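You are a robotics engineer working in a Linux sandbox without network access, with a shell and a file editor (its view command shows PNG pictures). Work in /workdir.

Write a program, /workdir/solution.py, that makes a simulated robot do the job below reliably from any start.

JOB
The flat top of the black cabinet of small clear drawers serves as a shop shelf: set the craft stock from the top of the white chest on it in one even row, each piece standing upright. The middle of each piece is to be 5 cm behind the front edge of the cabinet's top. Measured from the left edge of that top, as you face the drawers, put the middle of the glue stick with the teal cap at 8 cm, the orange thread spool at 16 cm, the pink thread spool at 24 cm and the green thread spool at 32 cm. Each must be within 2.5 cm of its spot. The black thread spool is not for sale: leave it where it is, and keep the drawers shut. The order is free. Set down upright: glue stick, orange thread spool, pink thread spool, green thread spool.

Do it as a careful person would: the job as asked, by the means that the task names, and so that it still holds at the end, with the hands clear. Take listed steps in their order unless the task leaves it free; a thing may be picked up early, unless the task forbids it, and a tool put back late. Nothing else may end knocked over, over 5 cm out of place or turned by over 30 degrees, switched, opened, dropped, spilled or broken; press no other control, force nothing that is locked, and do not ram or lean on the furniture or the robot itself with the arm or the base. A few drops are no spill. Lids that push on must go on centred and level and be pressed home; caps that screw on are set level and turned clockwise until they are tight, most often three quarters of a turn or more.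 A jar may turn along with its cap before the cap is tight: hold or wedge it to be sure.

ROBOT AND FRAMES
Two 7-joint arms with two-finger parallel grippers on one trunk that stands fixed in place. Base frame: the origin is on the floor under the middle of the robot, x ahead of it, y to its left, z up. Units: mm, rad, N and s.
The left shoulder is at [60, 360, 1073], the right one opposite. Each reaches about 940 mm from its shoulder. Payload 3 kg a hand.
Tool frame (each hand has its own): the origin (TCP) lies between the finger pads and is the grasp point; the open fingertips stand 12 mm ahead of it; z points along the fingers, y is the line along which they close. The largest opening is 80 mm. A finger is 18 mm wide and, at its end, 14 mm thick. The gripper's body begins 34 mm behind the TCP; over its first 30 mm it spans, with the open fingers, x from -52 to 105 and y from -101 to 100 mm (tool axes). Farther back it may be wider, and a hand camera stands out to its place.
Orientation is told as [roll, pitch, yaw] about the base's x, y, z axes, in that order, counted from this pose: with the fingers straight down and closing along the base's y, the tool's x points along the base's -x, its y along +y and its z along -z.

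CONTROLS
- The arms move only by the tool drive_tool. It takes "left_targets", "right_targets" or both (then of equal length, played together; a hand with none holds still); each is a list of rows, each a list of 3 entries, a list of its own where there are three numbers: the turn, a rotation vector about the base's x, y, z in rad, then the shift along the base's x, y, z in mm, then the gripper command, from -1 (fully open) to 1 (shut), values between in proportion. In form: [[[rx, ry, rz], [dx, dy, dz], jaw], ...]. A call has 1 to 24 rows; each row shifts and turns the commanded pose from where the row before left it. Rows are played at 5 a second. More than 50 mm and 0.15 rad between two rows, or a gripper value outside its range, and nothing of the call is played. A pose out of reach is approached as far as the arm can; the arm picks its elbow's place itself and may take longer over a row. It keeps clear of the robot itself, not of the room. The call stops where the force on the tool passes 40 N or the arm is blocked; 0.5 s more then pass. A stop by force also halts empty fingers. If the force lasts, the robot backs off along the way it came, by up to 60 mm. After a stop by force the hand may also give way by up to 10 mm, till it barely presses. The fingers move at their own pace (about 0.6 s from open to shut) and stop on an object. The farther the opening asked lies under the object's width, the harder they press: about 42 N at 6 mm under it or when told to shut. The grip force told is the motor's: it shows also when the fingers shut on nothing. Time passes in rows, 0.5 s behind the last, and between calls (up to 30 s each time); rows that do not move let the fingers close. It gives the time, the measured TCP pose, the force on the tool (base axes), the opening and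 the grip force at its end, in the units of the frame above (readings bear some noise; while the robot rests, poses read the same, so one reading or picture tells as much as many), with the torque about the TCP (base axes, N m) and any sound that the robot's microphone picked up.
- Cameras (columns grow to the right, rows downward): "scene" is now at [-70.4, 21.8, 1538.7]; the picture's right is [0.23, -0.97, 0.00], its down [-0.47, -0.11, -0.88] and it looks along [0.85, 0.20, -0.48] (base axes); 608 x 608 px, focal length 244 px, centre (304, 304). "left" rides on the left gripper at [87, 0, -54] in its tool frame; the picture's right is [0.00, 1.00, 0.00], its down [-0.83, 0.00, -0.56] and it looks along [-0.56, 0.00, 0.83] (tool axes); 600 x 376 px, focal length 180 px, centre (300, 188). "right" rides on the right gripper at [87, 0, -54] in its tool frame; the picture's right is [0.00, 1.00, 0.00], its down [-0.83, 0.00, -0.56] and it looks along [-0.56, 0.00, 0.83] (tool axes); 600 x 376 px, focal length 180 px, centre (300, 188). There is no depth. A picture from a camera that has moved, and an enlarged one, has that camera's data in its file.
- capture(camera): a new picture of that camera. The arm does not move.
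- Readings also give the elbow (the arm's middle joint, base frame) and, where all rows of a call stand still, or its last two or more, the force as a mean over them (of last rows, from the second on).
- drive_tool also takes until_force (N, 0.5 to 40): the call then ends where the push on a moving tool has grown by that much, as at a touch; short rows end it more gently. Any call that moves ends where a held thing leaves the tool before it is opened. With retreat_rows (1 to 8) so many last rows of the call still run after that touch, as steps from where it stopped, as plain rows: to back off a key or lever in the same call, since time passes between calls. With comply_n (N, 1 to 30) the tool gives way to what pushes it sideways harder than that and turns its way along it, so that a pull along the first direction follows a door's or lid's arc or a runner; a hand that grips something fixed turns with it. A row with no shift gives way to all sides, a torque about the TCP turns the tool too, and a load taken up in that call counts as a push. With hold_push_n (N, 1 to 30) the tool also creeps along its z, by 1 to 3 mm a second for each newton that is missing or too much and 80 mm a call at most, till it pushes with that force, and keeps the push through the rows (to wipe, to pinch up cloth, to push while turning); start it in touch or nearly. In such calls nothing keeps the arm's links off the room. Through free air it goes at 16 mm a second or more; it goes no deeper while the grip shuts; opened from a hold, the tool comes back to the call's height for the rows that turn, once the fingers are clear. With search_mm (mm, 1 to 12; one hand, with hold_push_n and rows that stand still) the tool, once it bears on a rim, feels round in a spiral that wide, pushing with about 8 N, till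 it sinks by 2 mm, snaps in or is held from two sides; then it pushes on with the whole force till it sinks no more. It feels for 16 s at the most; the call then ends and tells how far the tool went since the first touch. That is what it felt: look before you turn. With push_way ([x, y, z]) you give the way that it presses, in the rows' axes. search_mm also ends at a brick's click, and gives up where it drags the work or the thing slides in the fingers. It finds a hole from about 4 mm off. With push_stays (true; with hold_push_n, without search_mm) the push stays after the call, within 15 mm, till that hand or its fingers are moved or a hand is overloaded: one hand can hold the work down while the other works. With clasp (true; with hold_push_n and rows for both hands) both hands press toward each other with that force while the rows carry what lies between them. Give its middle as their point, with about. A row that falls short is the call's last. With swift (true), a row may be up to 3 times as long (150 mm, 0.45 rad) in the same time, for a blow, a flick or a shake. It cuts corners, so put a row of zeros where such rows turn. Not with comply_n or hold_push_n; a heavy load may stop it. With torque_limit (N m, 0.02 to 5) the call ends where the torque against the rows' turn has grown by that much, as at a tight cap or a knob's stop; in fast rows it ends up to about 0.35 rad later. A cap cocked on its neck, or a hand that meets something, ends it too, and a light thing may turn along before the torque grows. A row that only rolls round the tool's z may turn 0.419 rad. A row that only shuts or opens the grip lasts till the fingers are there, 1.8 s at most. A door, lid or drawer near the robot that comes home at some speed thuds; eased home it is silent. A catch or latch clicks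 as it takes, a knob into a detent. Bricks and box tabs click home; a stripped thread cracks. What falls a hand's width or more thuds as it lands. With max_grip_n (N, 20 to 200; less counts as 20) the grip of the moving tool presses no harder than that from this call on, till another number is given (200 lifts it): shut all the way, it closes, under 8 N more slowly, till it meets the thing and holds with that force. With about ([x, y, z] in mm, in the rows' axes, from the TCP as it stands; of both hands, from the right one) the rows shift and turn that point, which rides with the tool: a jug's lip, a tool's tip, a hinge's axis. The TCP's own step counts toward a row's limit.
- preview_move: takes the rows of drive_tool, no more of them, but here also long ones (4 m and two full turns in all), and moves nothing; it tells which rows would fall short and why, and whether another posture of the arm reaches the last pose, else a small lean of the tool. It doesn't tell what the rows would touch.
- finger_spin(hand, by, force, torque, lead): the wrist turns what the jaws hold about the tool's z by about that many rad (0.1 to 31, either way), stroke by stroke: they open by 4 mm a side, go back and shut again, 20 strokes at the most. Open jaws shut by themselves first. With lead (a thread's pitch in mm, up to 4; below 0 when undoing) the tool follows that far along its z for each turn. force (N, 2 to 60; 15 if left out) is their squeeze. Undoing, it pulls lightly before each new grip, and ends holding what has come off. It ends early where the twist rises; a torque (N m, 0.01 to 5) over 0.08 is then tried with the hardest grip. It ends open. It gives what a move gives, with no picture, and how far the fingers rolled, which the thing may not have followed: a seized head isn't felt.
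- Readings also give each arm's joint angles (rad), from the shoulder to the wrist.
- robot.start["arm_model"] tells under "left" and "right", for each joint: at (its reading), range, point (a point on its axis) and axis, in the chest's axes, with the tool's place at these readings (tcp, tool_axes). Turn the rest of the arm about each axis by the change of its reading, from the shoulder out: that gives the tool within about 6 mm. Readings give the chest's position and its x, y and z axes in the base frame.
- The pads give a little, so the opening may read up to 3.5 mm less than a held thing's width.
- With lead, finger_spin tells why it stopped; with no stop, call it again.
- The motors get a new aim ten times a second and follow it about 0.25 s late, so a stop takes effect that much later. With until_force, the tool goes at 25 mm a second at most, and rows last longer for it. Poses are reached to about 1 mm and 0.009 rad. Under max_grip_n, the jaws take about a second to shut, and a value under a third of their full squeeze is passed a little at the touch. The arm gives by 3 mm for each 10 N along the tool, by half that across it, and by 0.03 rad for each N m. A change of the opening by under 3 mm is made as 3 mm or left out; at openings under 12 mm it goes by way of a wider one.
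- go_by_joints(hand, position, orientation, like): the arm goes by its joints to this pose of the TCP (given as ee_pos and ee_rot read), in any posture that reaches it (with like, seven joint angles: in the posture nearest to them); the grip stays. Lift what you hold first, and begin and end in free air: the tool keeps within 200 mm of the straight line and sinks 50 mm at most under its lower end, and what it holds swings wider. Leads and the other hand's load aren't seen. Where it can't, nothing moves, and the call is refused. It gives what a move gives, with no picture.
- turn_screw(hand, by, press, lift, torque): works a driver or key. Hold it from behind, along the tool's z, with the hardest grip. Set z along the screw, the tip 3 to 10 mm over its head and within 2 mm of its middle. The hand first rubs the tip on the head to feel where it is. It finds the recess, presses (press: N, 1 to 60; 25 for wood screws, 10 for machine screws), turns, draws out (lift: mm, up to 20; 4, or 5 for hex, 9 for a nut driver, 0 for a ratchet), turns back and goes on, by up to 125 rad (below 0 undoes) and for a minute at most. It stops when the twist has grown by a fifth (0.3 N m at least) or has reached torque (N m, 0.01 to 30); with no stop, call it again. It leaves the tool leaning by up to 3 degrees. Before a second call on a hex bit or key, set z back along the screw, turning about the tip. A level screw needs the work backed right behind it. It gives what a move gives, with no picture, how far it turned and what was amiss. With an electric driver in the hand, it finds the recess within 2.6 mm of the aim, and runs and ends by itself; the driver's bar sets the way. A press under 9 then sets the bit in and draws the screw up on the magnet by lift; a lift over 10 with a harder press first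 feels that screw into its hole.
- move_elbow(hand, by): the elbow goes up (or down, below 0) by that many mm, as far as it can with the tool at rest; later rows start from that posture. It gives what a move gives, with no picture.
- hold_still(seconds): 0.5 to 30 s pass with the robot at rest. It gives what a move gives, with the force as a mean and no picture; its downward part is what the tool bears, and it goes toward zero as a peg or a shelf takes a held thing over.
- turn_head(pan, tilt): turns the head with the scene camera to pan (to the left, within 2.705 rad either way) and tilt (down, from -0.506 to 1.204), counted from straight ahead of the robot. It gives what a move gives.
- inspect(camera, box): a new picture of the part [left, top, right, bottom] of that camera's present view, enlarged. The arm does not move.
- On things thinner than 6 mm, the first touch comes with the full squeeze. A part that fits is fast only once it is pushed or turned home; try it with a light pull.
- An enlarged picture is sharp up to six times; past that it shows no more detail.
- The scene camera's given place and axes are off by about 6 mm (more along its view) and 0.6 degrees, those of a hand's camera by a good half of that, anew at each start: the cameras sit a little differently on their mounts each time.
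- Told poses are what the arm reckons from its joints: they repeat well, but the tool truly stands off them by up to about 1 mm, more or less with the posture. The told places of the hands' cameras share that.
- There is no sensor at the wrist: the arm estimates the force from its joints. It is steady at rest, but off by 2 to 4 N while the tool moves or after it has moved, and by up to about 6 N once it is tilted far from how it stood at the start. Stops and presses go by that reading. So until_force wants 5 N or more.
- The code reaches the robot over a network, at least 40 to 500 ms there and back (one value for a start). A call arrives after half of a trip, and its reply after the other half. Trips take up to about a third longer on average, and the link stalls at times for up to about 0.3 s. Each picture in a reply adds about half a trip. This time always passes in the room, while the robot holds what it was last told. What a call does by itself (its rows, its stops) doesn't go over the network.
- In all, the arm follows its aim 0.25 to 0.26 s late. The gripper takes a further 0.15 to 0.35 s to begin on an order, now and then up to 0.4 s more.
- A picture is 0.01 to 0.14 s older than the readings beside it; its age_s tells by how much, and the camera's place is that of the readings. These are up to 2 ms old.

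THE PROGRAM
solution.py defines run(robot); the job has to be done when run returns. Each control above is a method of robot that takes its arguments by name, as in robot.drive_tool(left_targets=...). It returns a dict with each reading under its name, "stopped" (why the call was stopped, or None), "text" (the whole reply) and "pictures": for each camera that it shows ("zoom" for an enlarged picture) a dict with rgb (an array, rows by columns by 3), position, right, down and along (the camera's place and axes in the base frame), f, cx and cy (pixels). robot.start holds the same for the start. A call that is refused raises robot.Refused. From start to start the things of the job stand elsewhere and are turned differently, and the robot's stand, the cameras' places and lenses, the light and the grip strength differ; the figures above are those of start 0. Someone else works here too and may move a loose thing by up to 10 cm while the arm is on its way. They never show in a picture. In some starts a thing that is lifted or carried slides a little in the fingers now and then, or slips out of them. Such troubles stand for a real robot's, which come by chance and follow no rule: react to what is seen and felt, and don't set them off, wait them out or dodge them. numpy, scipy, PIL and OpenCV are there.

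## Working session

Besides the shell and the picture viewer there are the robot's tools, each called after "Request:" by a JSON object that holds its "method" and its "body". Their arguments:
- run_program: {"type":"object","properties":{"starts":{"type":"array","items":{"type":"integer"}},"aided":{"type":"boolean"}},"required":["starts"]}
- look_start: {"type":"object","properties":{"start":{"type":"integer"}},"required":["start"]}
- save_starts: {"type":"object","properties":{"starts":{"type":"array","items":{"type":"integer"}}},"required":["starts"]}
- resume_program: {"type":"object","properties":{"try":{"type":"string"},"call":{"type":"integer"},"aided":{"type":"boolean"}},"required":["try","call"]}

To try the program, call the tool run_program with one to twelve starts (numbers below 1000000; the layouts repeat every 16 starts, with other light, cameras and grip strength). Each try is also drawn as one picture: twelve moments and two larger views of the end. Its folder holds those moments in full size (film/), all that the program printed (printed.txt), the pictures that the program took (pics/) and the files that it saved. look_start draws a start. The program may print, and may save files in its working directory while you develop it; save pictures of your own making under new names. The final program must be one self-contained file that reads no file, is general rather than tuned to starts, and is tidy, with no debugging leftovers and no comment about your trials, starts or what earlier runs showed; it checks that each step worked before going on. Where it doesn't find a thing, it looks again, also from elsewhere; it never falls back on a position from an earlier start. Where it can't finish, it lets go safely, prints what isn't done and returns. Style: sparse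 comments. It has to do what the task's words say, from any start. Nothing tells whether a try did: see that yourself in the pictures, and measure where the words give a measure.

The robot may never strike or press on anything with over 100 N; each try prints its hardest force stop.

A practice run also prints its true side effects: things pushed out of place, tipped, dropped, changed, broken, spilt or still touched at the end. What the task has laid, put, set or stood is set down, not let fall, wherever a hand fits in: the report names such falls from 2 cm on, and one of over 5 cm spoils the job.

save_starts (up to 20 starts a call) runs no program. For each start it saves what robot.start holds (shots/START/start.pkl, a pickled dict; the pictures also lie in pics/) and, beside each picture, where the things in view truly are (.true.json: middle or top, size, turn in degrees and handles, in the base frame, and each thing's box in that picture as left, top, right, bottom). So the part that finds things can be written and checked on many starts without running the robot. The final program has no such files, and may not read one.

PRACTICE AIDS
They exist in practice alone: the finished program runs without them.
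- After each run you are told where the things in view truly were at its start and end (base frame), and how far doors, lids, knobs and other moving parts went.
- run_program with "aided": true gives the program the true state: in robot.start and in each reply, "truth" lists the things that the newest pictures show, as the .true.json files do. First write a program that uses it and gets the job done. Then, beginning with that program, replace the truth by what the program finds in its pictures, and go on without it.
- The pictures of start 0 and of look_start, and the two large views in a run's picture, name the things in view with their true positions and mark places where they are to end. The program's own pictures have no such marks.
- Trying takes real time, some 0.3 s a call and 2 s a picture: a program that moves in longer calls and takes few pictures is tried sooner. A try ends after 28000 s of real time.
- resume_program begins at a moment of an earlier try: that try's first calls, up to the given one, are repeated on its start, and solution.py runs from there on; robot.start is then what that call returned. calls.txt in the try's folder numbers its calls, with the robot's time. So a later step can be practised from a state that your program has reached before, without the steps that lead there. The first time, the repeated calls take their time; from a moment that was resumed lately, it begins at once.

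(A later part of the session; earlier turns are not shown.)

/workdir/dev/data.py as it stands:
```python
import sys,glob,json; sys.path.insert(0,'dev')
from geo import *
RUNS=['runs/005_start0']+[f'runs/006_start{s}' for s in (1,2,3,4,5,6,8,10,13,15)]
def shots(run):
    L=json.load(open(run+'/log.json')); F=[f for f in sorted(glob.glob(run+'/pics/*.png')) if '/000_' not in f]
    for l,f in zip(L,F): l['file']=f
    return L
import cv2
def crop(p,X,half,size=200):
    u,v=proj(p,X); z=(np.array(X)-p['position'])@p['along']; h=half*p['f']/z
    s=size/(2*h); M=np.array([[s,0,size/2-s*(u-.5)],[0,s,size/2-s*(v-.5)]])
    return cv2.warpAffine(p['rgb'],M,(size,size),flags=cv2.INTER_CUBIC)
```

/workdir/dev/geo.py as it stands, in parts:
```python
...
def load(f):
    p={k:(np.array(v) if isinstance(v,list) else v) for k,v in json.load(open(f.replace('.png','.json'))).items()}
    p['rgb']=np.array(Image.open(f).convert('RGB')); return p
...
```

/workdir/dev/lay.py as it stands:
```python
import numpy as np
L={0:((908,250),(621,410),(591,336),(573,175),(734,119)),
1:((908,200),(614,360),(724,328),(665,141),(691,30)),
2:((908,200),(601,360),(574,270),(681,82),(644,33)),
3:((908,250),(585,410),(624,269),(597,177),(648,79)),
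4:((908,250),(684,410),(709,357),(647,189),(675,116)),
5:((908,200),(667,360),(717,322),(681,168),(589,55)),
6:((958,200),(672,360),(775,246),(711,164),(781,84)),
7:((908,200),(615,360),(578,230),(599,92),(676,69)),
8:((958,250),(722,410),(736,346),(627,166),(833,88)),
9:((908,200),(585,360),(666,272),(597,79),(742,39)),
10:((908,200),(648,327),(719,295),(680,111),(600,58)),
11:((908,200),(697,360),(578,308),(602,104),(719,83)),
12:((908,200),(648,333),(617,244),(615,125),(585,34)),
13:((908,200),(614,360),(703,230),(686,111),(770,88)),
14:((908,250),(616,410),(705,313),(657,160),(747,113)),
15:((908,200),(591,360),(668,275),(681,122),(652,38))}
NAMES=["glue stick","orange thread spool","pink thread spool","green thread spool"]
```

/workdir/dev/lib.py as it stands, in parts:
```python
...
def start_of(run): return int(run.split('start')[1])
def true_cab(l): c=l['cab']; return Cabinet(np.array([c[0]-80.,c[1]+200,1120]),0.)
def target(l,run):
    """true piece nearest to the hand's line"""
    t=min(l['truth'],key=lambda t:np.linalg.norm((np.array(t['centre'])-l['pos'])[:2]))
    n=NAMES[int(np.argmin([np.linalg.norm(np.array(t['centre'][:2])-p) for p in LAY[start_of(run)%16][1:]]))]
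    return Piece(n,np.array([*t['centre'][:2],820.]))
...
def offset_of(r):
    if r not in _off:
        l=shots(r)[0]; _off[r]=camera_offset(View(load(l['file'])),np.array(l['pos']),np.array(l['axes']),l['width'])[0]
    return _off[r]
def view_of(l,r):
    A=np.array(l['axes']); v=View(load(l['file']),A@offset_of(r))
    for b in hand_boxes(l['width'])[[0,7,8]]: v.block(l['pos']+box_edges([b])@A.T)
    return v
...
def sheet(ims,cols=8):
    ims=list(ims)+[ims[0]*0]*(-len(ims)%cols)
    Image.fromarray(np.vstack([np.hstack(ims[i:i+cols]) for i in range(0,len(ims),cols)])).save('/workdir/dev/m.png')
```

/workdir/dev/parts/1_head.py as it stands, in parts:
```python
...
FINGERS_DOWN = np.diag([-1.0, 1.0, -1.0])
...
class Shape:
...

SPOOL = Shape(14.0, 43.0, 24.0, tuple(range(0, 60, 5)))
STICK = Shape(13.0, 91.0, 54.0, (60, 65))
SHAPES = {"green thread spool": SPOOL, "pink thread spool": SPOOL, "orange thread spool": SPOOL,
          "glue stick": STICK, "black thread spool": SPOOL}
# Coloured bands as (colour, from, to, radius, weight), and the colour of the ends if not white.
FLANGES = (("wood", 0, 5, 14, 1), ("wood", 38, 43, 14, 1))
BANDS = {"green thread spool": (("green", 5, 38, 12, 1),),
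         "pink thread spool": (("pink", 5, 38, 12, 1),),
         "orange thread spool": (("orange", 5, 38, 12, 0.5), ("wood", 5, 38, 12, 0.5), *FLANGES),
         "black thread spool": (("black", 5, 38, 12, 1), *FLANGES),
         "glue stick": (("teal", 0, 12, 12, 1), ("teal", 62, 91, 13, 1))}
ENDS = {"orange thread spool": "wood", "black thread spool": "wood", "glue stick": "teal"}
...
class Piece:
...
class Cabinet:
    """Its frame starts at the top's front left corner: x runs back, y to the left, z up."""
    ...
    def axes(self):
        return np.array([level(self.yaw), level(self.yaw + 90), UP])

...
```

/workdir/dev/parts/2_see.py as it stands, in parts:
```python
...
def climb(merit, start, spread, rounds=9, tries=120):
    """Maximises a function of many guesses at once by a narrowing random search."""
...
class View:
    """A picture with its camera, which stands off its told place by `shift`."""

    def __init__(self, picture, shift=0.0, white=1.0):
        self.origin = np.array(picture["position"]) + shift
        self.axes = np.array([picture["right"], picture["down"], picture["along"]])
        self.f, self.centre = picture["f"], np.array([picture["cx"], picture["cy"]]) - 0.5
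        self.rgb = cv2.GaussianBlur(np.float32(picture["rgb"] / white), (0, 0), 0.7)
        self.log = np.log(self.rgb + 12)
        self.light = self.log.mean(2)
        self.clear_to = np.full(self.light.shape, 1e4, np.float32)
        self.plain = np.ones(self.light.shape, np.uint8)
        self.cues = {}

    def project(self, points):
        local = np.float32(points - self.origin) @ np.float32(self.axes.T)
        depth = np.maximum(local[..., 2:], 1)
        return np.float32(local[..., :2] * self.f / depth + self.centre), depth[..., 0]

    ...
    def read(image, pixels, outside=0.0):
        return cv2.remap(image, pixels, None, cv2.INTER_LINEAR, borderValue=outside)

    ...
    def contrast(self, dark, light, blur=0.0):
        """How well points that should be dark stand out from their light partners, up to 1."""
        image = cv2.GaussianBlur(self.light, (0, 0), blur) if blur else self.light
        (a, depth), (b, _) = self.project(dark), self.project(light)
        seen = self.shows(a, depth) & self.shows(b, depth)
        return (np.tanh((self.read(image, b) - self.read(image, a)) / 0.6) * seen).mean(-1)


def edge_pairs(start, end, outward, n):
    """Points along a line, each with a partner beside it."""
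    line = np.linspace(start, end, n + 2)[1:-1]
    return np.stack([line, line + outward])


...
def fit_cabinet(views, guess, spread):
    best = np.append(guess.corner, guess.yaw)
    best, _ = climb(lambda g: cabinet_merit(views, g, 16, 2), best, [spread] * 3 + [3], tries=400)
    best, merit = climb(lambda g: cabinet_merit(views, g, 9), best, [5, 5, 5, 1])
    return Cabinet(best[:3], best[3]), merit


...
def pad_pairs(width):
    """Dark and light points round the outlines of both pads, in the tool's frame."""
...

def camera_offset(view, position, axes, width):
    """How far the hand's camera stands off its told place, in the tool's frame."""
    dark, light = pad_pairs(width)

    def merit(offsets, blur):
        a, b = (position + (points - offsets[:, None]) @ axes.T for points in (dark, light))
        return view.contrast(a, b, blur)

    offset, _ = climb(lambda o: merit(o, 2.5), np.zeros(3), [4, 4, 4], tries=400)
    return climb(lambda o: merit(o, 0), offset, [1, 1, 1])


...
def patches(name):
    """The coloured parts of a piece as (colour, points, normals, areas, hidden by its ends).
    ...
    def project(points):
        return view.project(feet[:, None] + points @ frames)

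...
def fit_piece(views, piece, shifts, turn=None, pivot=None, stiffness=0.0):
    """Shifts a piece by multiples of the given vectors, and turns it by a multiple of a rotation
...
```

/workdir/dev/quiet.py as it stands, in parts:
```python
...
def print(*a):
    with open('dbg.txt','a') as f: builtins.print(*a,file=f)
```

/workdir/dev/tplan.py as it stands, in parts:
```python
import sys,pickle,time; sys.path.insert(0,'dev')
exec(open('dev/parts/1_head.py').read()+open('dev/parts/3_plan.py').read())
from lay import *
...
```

View /workdir/dev/m.png

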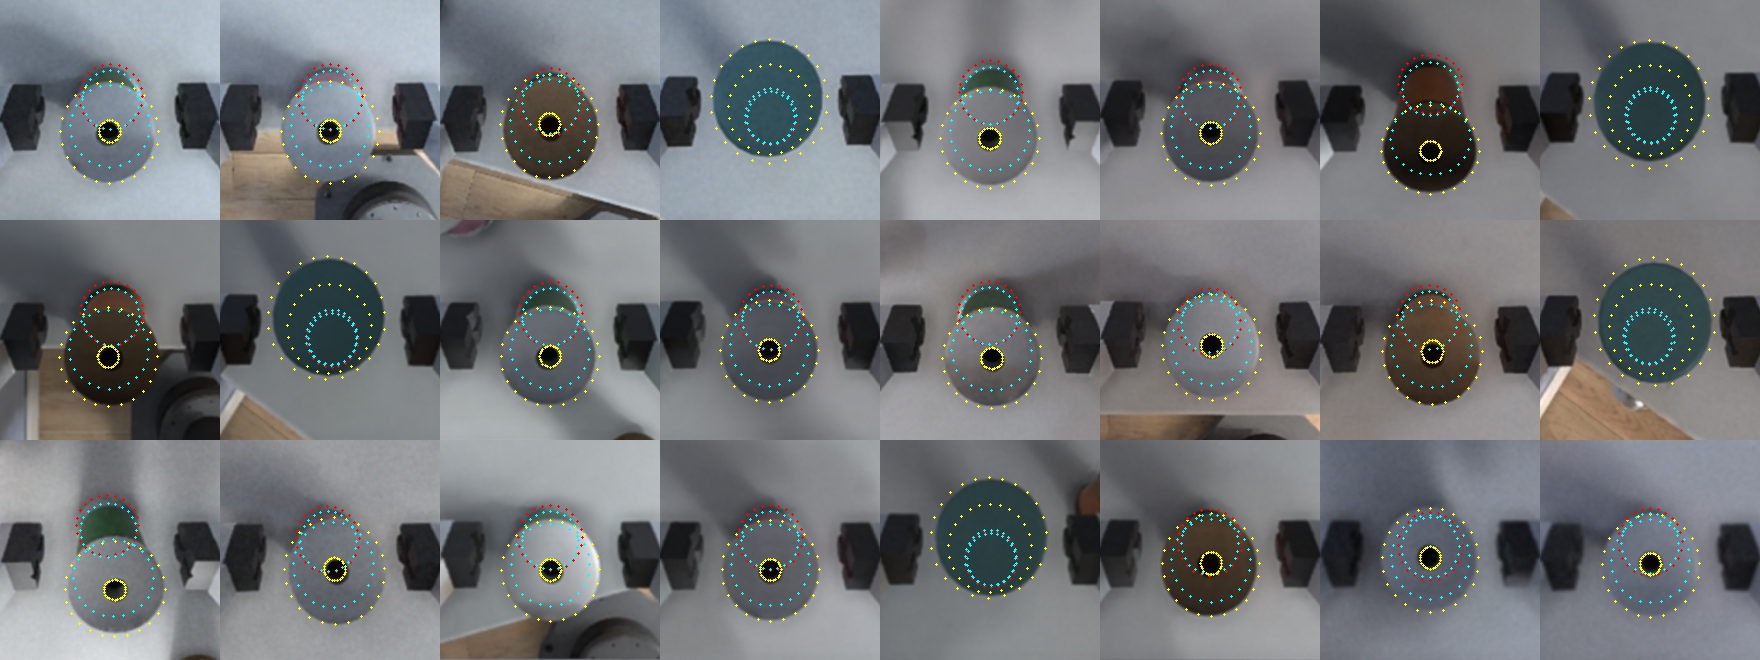

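```bash
cd /workdir; python3 - <<'E'
exec(open('/workdir/dev/lib.py').read())
for r in RUNS:
    ys=[];ty=[]
    for l in shots(r):
        if l['tag']!='shut' or not l['truth']: continue
        v=view_of(l,r); p=target(l,r); q,e,s=fit_piece([v],p,np.eye(3)*4); A=np.array(l['axes'])
        ys.append(((q.middle-l['pos'])@A)[1]); ty.append(((p.middle-l['pos'])@A)[1])
    print(r,np.array(ys),'true',np.array(ty))
# geometry
D={}
for r in RUNS:
    for l in shots(r):
        if l['tag'] in('at','low') and l['truth']: p=target(l,r); D.setdefault(p.name,[]).append((view_of(l,r),p))
        if l['tag']=='survey':
            v=view_of(l,r)
            for n,xy in zip(NAMES,LAY[start_of(r)][1:]): D.setdefault(n,[]).append((v,Piece(n,np.array([*xy,820.]))))
pickle.dump({n:[(v.__dict__,p.__dict__) for v,p in d] for n,d in D.items()},open('/tmp/D.pkl','wb')) if 0 else 0
def tot(n):
    patches.cache_clear(); return np.mean([e for v,p in D[n][::2] for e in [fit_piece([v],p,np.eye(3)[:2]*2.5)[1]]])
def setshape(n,**k):
    for a,b in k.items(): object.__setattr__(SHAPES[n],a,b)
n='pink thread spool'
for R in(13,13.4,13.7,14): setshape(n,radius=R); print('R',R,round(tot(n)),round(tot('green thread spool')),round(tot('orange thread spool')))
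setshape(n,radius=13.5)
for b in[(5,38,12),(5,38,11.3),(5,38,10.7),(3,38,11.3),(7,38,11.3),(5,36,11.3),(5,40,11.3)]:
    BANDS[n]=(('pink',*b,1),); BANDS['green thread spool']=(('green',*b,1),); print(b,round(tot(n)),round(tot('green thread spool')))
n='glue stick'
for R,H,c,b in[(13,91,62,12),(12.5,91,62,12),(12.1,91,62,12),(12.5,89,62,12),(12.5,87,62,12),(12.5,89,59,12),(12.5,89,65,12),(12.5,89,62,10),(12.5,89,62,14)]:
    setshape(n,radius=R,height=H); BANDS[n]=(("teal",0,b,R-.5,1),("teal",c,H,R,1)); print(R,H,c,b,round(tot(n)))
E
```

```text
runs/005_start0 [-1.8 -1.2 -1.  -1. ] true [-0.2 -0.6  0.1  0.2]
runs/006_start1 [0.9 2.8 2.7 2. ] true [0.7 0.7 0.1 0.9]
runs/006_start2 [3.5 2.6 2.9 3. ] true [-0.3  0.3  0.4 -0.2]
runs/006_start3 [-0.7 -1.7 -1.9 -1.4] true [ 0.1 -0.5  0.1  0.2]
runs/006_start4 [-1.3 -0.5] true [0.4 0.2]
runs/006_start5 [-0.1 -0.1  0.5  0.6] true [-0.2  0.   0.5 -0.1]
runs/006_start6 [-2.  -2.  -0.7] true [-0.3 -0.3 -0.1]
runs/006_start8 [1.9 2.2 1.8 1.9] true [0.4 0.9 0.6 0.7]
runs/006_start10 [ 0.6  0.5 -0.6  0. ] true [ 0.1  0.1  0.4 -0.1]
runs/006_start13 [-1.7 -1.2 -1.7 -1.1] true [ 0.3  0.7 -0.   0.4]
runs/006_start15 [2.7 2.5 1.5 2.3] true [-1.1 -0.7 -0.8 -1.3]
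R 13 450 409 955
R 13.4 461 417 961
R 13.7 500 460 963
R 14 503 467 954
(5, 38, 12) 462 418
(5, 38, 11.3) 506 481
(5, 38, 10.7) 508 493
(3, 38, 11.3) 498 465
(7, 38, 11.3) 508 493
(5, 36, 11.3) 508 485
(5, 40, 11.3) 496 462
13 91 62 12 755
12.5 91 62 12 801
12.1 91 62 12 820
12.5 89 62 12 819
12.5 87 62 12 833
12.5 89 59 12 814
12.5 89 65 12 825
12.5 89 62 10 822
12.5 89 62 14 817
```

```bash
cd /workdir; python3 - <<'E'
exec(open('/workdir/dev/lib.py').read())
ims=[]
for r in RUNS:
    S=shots(r); res=[]
    for l in [S[0]]+[l for l in S if l['tag']=='at']:
        v=View(load(l['file'])); A=np.array(l['axes']); o,m=camera_offset(v,np.array(l['pos']),A,l['width']); res.append(np.append(o,m))
        if r[-2:] in('t2','t1','15','13') and len(res)<3:
            uv=[v.project(l['pos']+(P-o)@A.T)[0] for P in pad_pairs(l['width'])]
            for side in (slice(34,68),slice(0,34)):
                c=uv[0][side].mean(0); s=7; off=110-s*c
                im=cv2.warpAffine(np.uint8(v.rgb),np.array([[s,0,off[0]],[0,s,off[1]+30]]),(220,280),flags=cv2.INTER_CUBIC)
                for k in(0,1):
                    for q in uv[k][side]*s+off+[0,30]: cv2.circle(im,(int(q[0]),int(q[1])),1,[(255,0,0),(0,255,0)][k],-1)
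                ims.append(im)
    print(r,*res)
sheet(ims)
E
```

```text
runs/005_start0 [ 1.9  1.  -2.5  0.8] [ 3.8  2.4 -2.4  0.8] [ 3.9  2.6 -2.3  0.8] [ 3.9  2.5 -2.2  0.8] [ 3.2  2.7 -2.5  0.9]
runs/006_start1 [-1.3  1.  -0.4  0.8] [ 0.6 -0.8 -0.3  0.6] [ 0.6 -1.7 -0.4  0.8] [ 0.1 -1.5 -0.3  0.8] [ 0.5 -1.1  0.1  0.9]
runs/006_start2 [-0.4  3.7 -3.7  0.8] [ 0.3  0.9 -3.4  0.7] [ 0.2  1.3 -2.5  0.9] [ 0.6  1.  -3.4  0.8] [ 1.1  1.  -3.1  0.8]
runs/006_start3 [-2.7 -2.9  1.5  0.8] [-2.5 -2.1  0.4  0.8] [-1.5 -1.3  1.8  0.8] [-1.3 -1.   1.1  0.8] [-1.7 -1.1  1.4  0.9]
runs/006_start4 [-1.2 -5.6  4.9  0.8] [ 1.  -4.8  4.3  0.5] [ 1.1 -6.1  5.5  0.8]
runs/006_start5 [ 1.5  0.1 -4.9  0.8] [-0.1  0.2 -4.9  0.8] [ 0.4  0.1 -5.1  0.8] [ 0.8 -0.4 -4.9  0.8] [ 0.3 -0.1 -4.9  0.8]
runs/006_start6 [ 2.9 -1.2 -4.1  0.8] [ 2.5  0.2 -4.6  0.7] [ 3.   0.6 -4.3  0.8] [ 2.9  0.3 -4.4  0.8]
runs/006_start8 [ 1.8 -1.9  1.3  0.9] [ 2.1 -3.9  0.5  0.8] [ 1.7 -3.6  1.1  0.8] [ 2.1 -3.8  1.5  0.6] [ 2.  -3.8  1.2  0.9]
runs/006_start10 [-1.3  0.3  5.9  0.9] [ 2.  -0.1  5.5  0.9] [1.7 0.1 5.6 0.8] [1.3 0.6 5.9 0.9] [1.2 0.6 5.8 0.8]
runs/006_start13 [6.1 1.6 2.7 0.8] [6.2 3.  2.9 0.8] [7.  3.5 2.2 0.8] [5.7 3.1 2.7 0.8] [5.9 3.2 2.4 0.9]
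runs/006_start15 [ 3.2  4.  -2.7  0.8] [ 4.4  1.4 -1.9  0.8] [ 4.3  1.7 -1.9  0.8] [ 4.8  2.4 -1.3  0.6] [ 4.6  2.  -1.3  0.9]
```

View /workdir/dev/m.png

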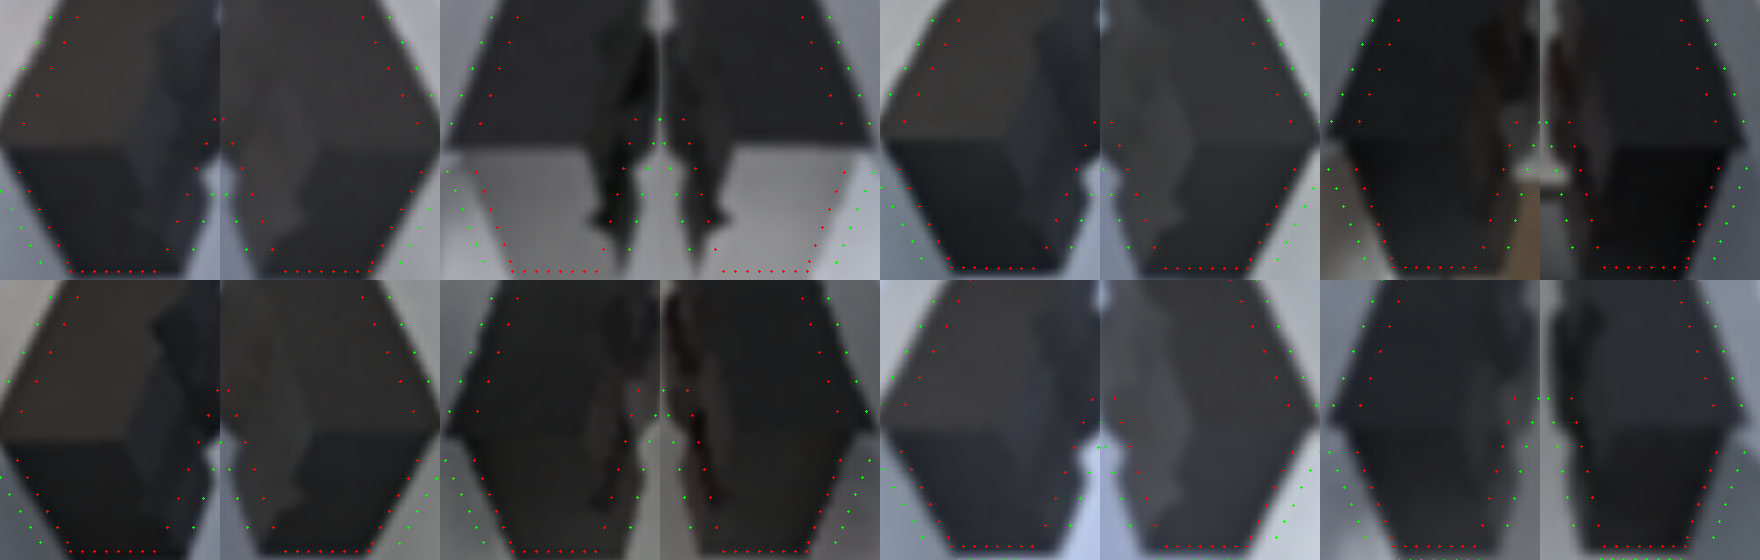

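```bash
cd /workdir; python3 - <<'E'
exec(open('/workdir/dev/lib.py').read())
for r in RUNS[:4]:
    S=shots(r); o=[]
    for l in S[:12]:
        p=load(l['file']); A=np.array(l['axes']); o.append((l['tag'],(p['position']-l['pos'])@A))
    print(r,*[f'{t} {x}' for t,x in o])
    st=pickle.load(open(f'shots/{start_of(r)}/start.pkl','rb')); print('  start',(np.array(st['pictures']['left']['position'])-st['left_ee_pos'])@FINGERS_DOWN)
print(open(RUNS[1]+'/pics/004_left.json').read())
E
```

```text
runs/005_start0 over [ 87.7   0.8 -53.8] over [ 87.8   0.9 -53.9] home [ 85.7  -1.  -54. ] survey [ 86.1  -1.3 -54.1] survey [ 85.7  -1.2 -53.6] high [ 85.7  -1.2 -54. ] low [ 85.5  -1.2 -54.2] at [ 85.8  -1.  -53.8] shut [ 85.9  -1.1 -53.9] lifted [ 85.9  -0.7 -54.4] before [ 85.5  -0.7 -53.8] above [ 85.4  -0.5 -54. ]
  start [ 87.8   1.2 -53.2]
runs/006_start1 over [ 87.4  -1.4 -53.5] over [ 87.6  -1.4 -53.7] home [ 86.    1.  -53.6] survey [ 86.6   0.7 -54. ] survey [ 86.1   1.2 -53.6] high [ 84.9   0.5 -53.7] low [ 85.6   0.3 -54.1] at [ 85.7   0.4 -54. ] shut [ 85.7   0.3 -54. ] lifted [ 85.7   0.2 -54.2] before [ 86.3   1.1 -53.3] above [ 86.5   0.5 -53.5]
  start [ 87.1  -1.  -53.6]
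runs/006_start2 over [ 86.8  -1.2 -52.8] over [ 86.9  -1.1 -52.9] home [ 86.4   1.3 -53.4] survey [ 86.9   1.  -53.5] survey [ 86.4   1.3 -53.3] high [ 86.4   1.4 -52.8] low [ 86.5   1.4 -53.5] at [ 86.3   1.4 -53.3] shut [ 86.5   1.5 -53.4] lifted [ 86.1   1.5 -53.5] before [ 86.5   1.2 -53.8] above [ 86.6   1.5 -53.2]
  start [ 86.8  -1.4 -53.6]
runs/006_start3 over [ 87.3   0.9 -53.8] over [ 87.4   1.  -53.7] home [ 86.   -1.1 -53.9] survey [ 86.1  -1.1 -53.5] survey [ 85.9  -1.4 -54. ] high [ 87.5   0.5 -53. ] low [ 87.4  -0.5 -52.6] at [ 87.3   0.  -52.5] shut [ 87.6   0.2 -52.5] lifted [ 87.6   0.1 -52.8] before [ 85.8  -0.8 -53.9] above [ 85.7  -0.1 -54.1]
  start [ 87.3   1.1 -53.3]
{"position": [437.3, 198.5, 1330.4], "right": [-0.0014, 1.0, 0.0002], "down": [0.5837, 0.0007, 0.812], "along": [0.812, 0.0012, -0.5837], "f": 180.5, "cx": 300.0, "cy": 188.0, "age_s": 0.032}
```

```bash
cd /workdir; python3 - <<'E'
s=open('dev/parts/2_see.py').read()
s=s.replace('''    """A picture with its camera, which stands off its told place by `shift`."""

    def __init__(self, picture, shift=0.0, white=1.0):
        self.origin = np.array(picture["position"]) + shift
''','''    """A picture with its camera."""

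    def __init__(self, picture, white=1.0):
        self.origin = np.array(picture["position"])
''')
s=s.replace('''def camera_offset(view, position, axes, width):
    """How far the hand's camera stands off its told place, in the tool's frame."""
    dark, light = pad_pairs(width)

    def merit(offsets, blur):
        a, b = (position + (points - offsets[:, None]) @ axes.T for points in (dark, light))
        return view.contrast(a, b, blur)

    offset, _ = climb(lambda o: merit(o, 2.5), np.zeros(3), [4, 4, 4], tries=400)
    return climb(lambda o: merit(o, 0), offset, [1, 1, 1])
''','''def fit_mount(view, axes, width, told):
    """The camera's true place in the tool's frame, from where it sees the pads."""
    dark, light = pad_pairs(width)

    def merit(mounts, blur):
        a, b = (view.origin + (points - mounts[:, None]) @ axes.T for points in (dark, light))
        return view.contrast(a, b, blur)

    mount, _ = climb(lambda m: merit(m, 2.5), told, [4, 4, 4], tries=400)
    return climb(lambda m: merit(m, 0), mount, [1, 1, 1])
''')
open('dev/parts/2_see.py','w').write(s)
s=open('dev/lib.py').read()
s=s.replace("_off[r]=camera_offset(View(load(l['file'])),np.array(l['pos']),np.array(l['axes']),l['width'])[0]","_off[r]=fit_mount(View(load(l['file'])),np.array(l['axes']),l['width'],[87,0,-54])[0]")
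s=s.replace("v=View(load(l['file']),A@offset_of(r))","v=View(load(l['file'])); v.origin=l['pos']+A@offset_of(r)")
open('dev/lib.py','w').write(s)
E
cat > dev/geom.py <<'E'
exec(open('/workdir/dev/lib.py').read())
D={}
for r in RUNS:
    for l in shots(r):
        if l['tag'] in('at','low','high') and l['truth']: p=target(l,r); D.setdefault(p.name,[]).append((view_of(l,r),p,l['tag']))
        if l['tag']=='survey':
            v=view_of(l,r)
            for n,xy in zip(NAMES,LAY[start_of(r)][1:]): D.setdefault(n,[]).append((v,Piece(n,np.array([*xy,820.])),'survey'))
def tot(n):
    patches.cache_clear(); return np.mean([e for v,p,t in D[n] if t in('at','survey') for e in [fit_piece([v],p,np.eye(3)[:2]*2.5)[1]]])
def setshape(n,**k):
    for a,b in k.items(): object.__setattr__(SHAPES[n],a,b)
def report():
    np.set_printoptions(precision=2)
    for n in D:
        for tag in('survey','high','low','at'):
            a=[]
            for v,p,t in D[n]:
                if t==tag: q,e,s=fit_piece([v],p,np.eye(3)*4); q2,e2,s2=fit_piece([v],p,np.eye(3)[:2]*4); a.append([(q.foot-p.foot)[2],*(q2.foot-p.foot)[:2],s2])
            print(n[:6],tag,np.median(a,0),np.std(a,0),np.min(a,0)[-1].round(2))
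E
python3 - <<'E'
exec(open('/workdir/dev/geom.py').read())
n='glue stick'
for R,H,c,b in[(12.5,91,65,12),(12.1,91,65,12),(11.8,91,65,12),(12.5,87,65,12),(12.1,87,65,12),(12.5,84,62,12),(12.1,89,65,12),(12.1,89,68,12),(12.1,89,62,12),(12.1,89,65,10)]:
    setshape(n,radius=R,height=H); BANDS[n]=(("teal",0,b,R-.5,1),("teal",c,H,R,1)); print(R,H,c,b,round(tot(n)))
n='pink thread spool'
for R,H,b in[(13.7,43,(6,37,11)),(13.4,43,(6,37,11)),(13.7,42,(6,37,11)),(14,43,(6,37,10.5)),(13.7,43,(6,37,10.5)),(13.7,43,(6,37,10))]:
    setshape(n,radius=R,height=H); BANDS[n]=(('pink',*b,1),); BANDS['green thread spool']=(('green',*b,1),); print(R,H,b,round(tot(n)),round(tot('green thread spool')),round(tot('orange thread spool')))
E
```

```text
12.5 91 65 12 1002
12.1 91 65 12 1017
11.8 91 65 12 1007
12.5 87 65 12 987
12.1 87 65 12 961
12.5 84 62 12 939
12.1 89 65 12 997
12.1 89 68 12 983
12.1 89 62 12 993
12.1 89 65 10 1006
13.7 43 (6, 37, 11) 490 471 989
13.4 43 (6, 37, 11) 488 466 995
13.7 42 (6, 37, 11) 489 473 1006
14 43 (6, 37, 10.5) 486 480 982
13.7 43 (6, 37, 10.5) 486 478 989
13.7 43 (6, 37, 10) 480 481 989
```

```bash
cd /workdir; python3 - <<'E'
s=open('dev/parts/1_head.py').read()
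s=s.replace("Shape(14.0, 43.0,","Shape(13.7, 43.0,").replace("Shape(13.0, 91.0,","Shape(12.2, 91.0,")
s=s.replace('''(("wood", 0, 5, 14, 1), ("wood", 38, 43, 14, 1))''','''(("wood", 0, 6, 13.5, 1), ("wood", 37, 43, 13.5, 1))''').replace("5, 38, 12,","6, 37, 11,")
s=s.replace('''(("teal", 0, 12, 12, 1), ("teal", 62, 91, 13, 1))''','''(("teal", 0, 10, 11.5, 1), ("teal", 65, 91, 12.2, 1))''')
open('dev/parts/1_head.py','w').write(s)
exec(open('/workdir/dev/geom.py').read()); report()
for r in RUNS:
    S=shots(r); V=[view_of(l,r) for l in S if l['tag'] in('survey','final')]; c=true_cab(S[0])
    g=Cabinet(c.corner+[15,-15,15],1.)
    a,m=fit_cabinet(V,g,12); b,m2=fit_cabinet(V+[view_of(S[0],r)],g,12); print(r,len(V),a.corner-c.corner,round(a.yaw,1),round(m,2),b.corner-c.corner,round(b.yaw,1),round(m2,2))
E
```

```text
glue s survey [-4.96  1.28 -1.09  0.81] [7.82 1.3  1.56 0.11] 0.42
glue s high [0.16 1.26 0.75 0.94] [5.04 0.52 0.46 0.03] 0.91
glue s low [-1.    1.33  0.54  0.95] [2.35 0.33 0.56 0.05] 0.82
glue s at [0.67 1.26 0.21 0.99] [0.77 0.39 0.75 0.01] 0.97
orange survey [-11.99   1.07  -0.81   0.76] [7.44 1.22 1.45 0.12] 0.48
orange high [-4.79  1.56 -0.27  0.87] [8.36 0.64 0.86 0.08] 0.71
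orange low [-5.41  1.5   0.12  0.87] [3.96 0.53 0.95 0.06] 0.77
orange at [-3.56  2.04  0.4   0.82] [3.   0.75 0.74 0.18] 0.39
pink t survey [ 2.77  1.27 -0.88  0.78] [3.8  0.88 1.45 0.1 ] 0.52
pink t high [ 1.46  1.23 -0.44  0.87] [1.91 0.4  0.62 0.05] 0.77
pink t low [ 2.78  1.07 -0.28  0.89] [1.37 0.38 0.58 0.02] 0.83
pink t at [ 0.12  1.96 -0.41  0.92] [1.61 0.44 0.81 0.04] 0.85
green  survey [-2.72  1.02 -0.16  0.78] [5.19 1.07 1.8  0.12] 0.41
green  high [ 2.48  1.05 -0.08  0.87] [3.38 0.81 0.96 0.04] 0.79
green  low [2.24 1.41 0.08 0.86] [2.5  0.85 1.03 0.06] 0.73
green  at [-2.13  1.29  0.26  0.85] [2.26 0.92 1.08 0.07] 0.74
runs/005_start0 3 [ 4.08  1.51 -6.11] 0.2 0.42 [ 3.27 -0.79 -5.35] 0.4 0.49
runs/006_start1 3 [ 3.18 -1.13 -1.6 ] 0.2 0.35 [ 4.53  0.64 -6.63] -0.0 0.42
runs/006_start2 3 [ 4.44 -3.7  -1.89] -0.3 0.37 [ 5.56 -2.19 -3.5 ] -0.4 0.45
runs/006_start3 3 [ 4.74 -2.73 -2.36] -0.1 0.39 [ 5.01 -1.64 -2.94] -0.1 0.48
runs/006_start4 2 [ 3.38  1.18 -6.2 ] 0.2 0.29 [ 1.91 -0.29 -2.04] 0.5 0.41
runs/006_start5 3 [ 6.1  -1.04 -2.11] -0.3 0.37 [ 7.23 -1.2  -6.26] -0.3 0.41
runs/006_start6 2 [ 5.87 -1.54 -5.28] -0.1 0.31 [ 6.18 -1.24 -5.52] -0.1 0.38
runs/006_start8 3 [ 2.97  1.7  -5.68] 0.2 0.42 [ 2.45  0.9  -1.66] 0.3 0.46
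runs/006_start10 3 [ 5.73 -0.15 -2.47] 0.0 0.43 [ 6.51  0.19 -6.09] -0.1 0.53
runs/006_start13 3 [ 3.31  1.99 -5.81] 0.3 0.45 [ 3.07  0.66 -5.11] 0.4 0.54
runs/006_start15 3 [ 5.75 -2.11 -5.09] -0.1 0.37 [ 5.84 -1.83 -5.39] -0.1 0.44
```

```bash
cd /workdir; sed -i 's/^PADS = .*/PADS = (8.0, 10.0, -5.5, 1.0, 9.0, 1.0)/' dev/parts/2_see.py; python3 - <<'E'
exec(open('/workdir/dev/lib.py').read())
D=[]
for r in RUNS:
    S=shots(r); D.append((true_cab(S[0]),[view_of(l,r) for l in [S[0]]+[l for l in S if l['tag'] in('survey','final')]]))
def pairs(g,margin=9):
    x,ye,zt,zb,back,side=g; w,d,h=400,160+back,300; P=[]
    for i in range(4):
        for j in range(4):
            y0,y1=(-ye-(w-2*ye)*k/4 for k in(i,i+1)); z0,z1=(-zt-(h-zt-zb)*k/4 for k in(j,j+1))
            P+=[edge_pairs([x,y0,z0],[x,y0,z1],[0,-margin,0],2),edge_pairs([x,y1,z0],[x,y1,z1],[0,margin,0],2),edge_pairs([x,y0,z0],[x,y1,z0],[0,0,-margin],2),edge_pairs([x,y0,z1],[x,y1,z1],[0,0,margin],2)]
    m=margin/2
    P+=[edge_pairs([0,side-m,0],[d,side-m,0],[0,margin,0],10),edge_pairs([0,m-w-side,0],[d,m-w-side,0],[0,-margin,0],10),edge_pairs([d-m,0,0],[d-m,-w,0],[margin,0,0],20)]
    return np.concatenate(P,1)
def merit(G):
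    P=np.stack([pairs(g) for g in G],1)
    return np.mean([v.contrast(P[0]+c.corner,P[1]+c.corner) for c,V in D for v in V],0)
print(climb(merit,[2,7,6,6,0,0],[3,2,3,3,3,3],rounds=12))
E
```

```text
(array([ 4.1,  6.5,  6.5,  2.3, -1.8, -3.2]), np.float32(0.42574936))
```

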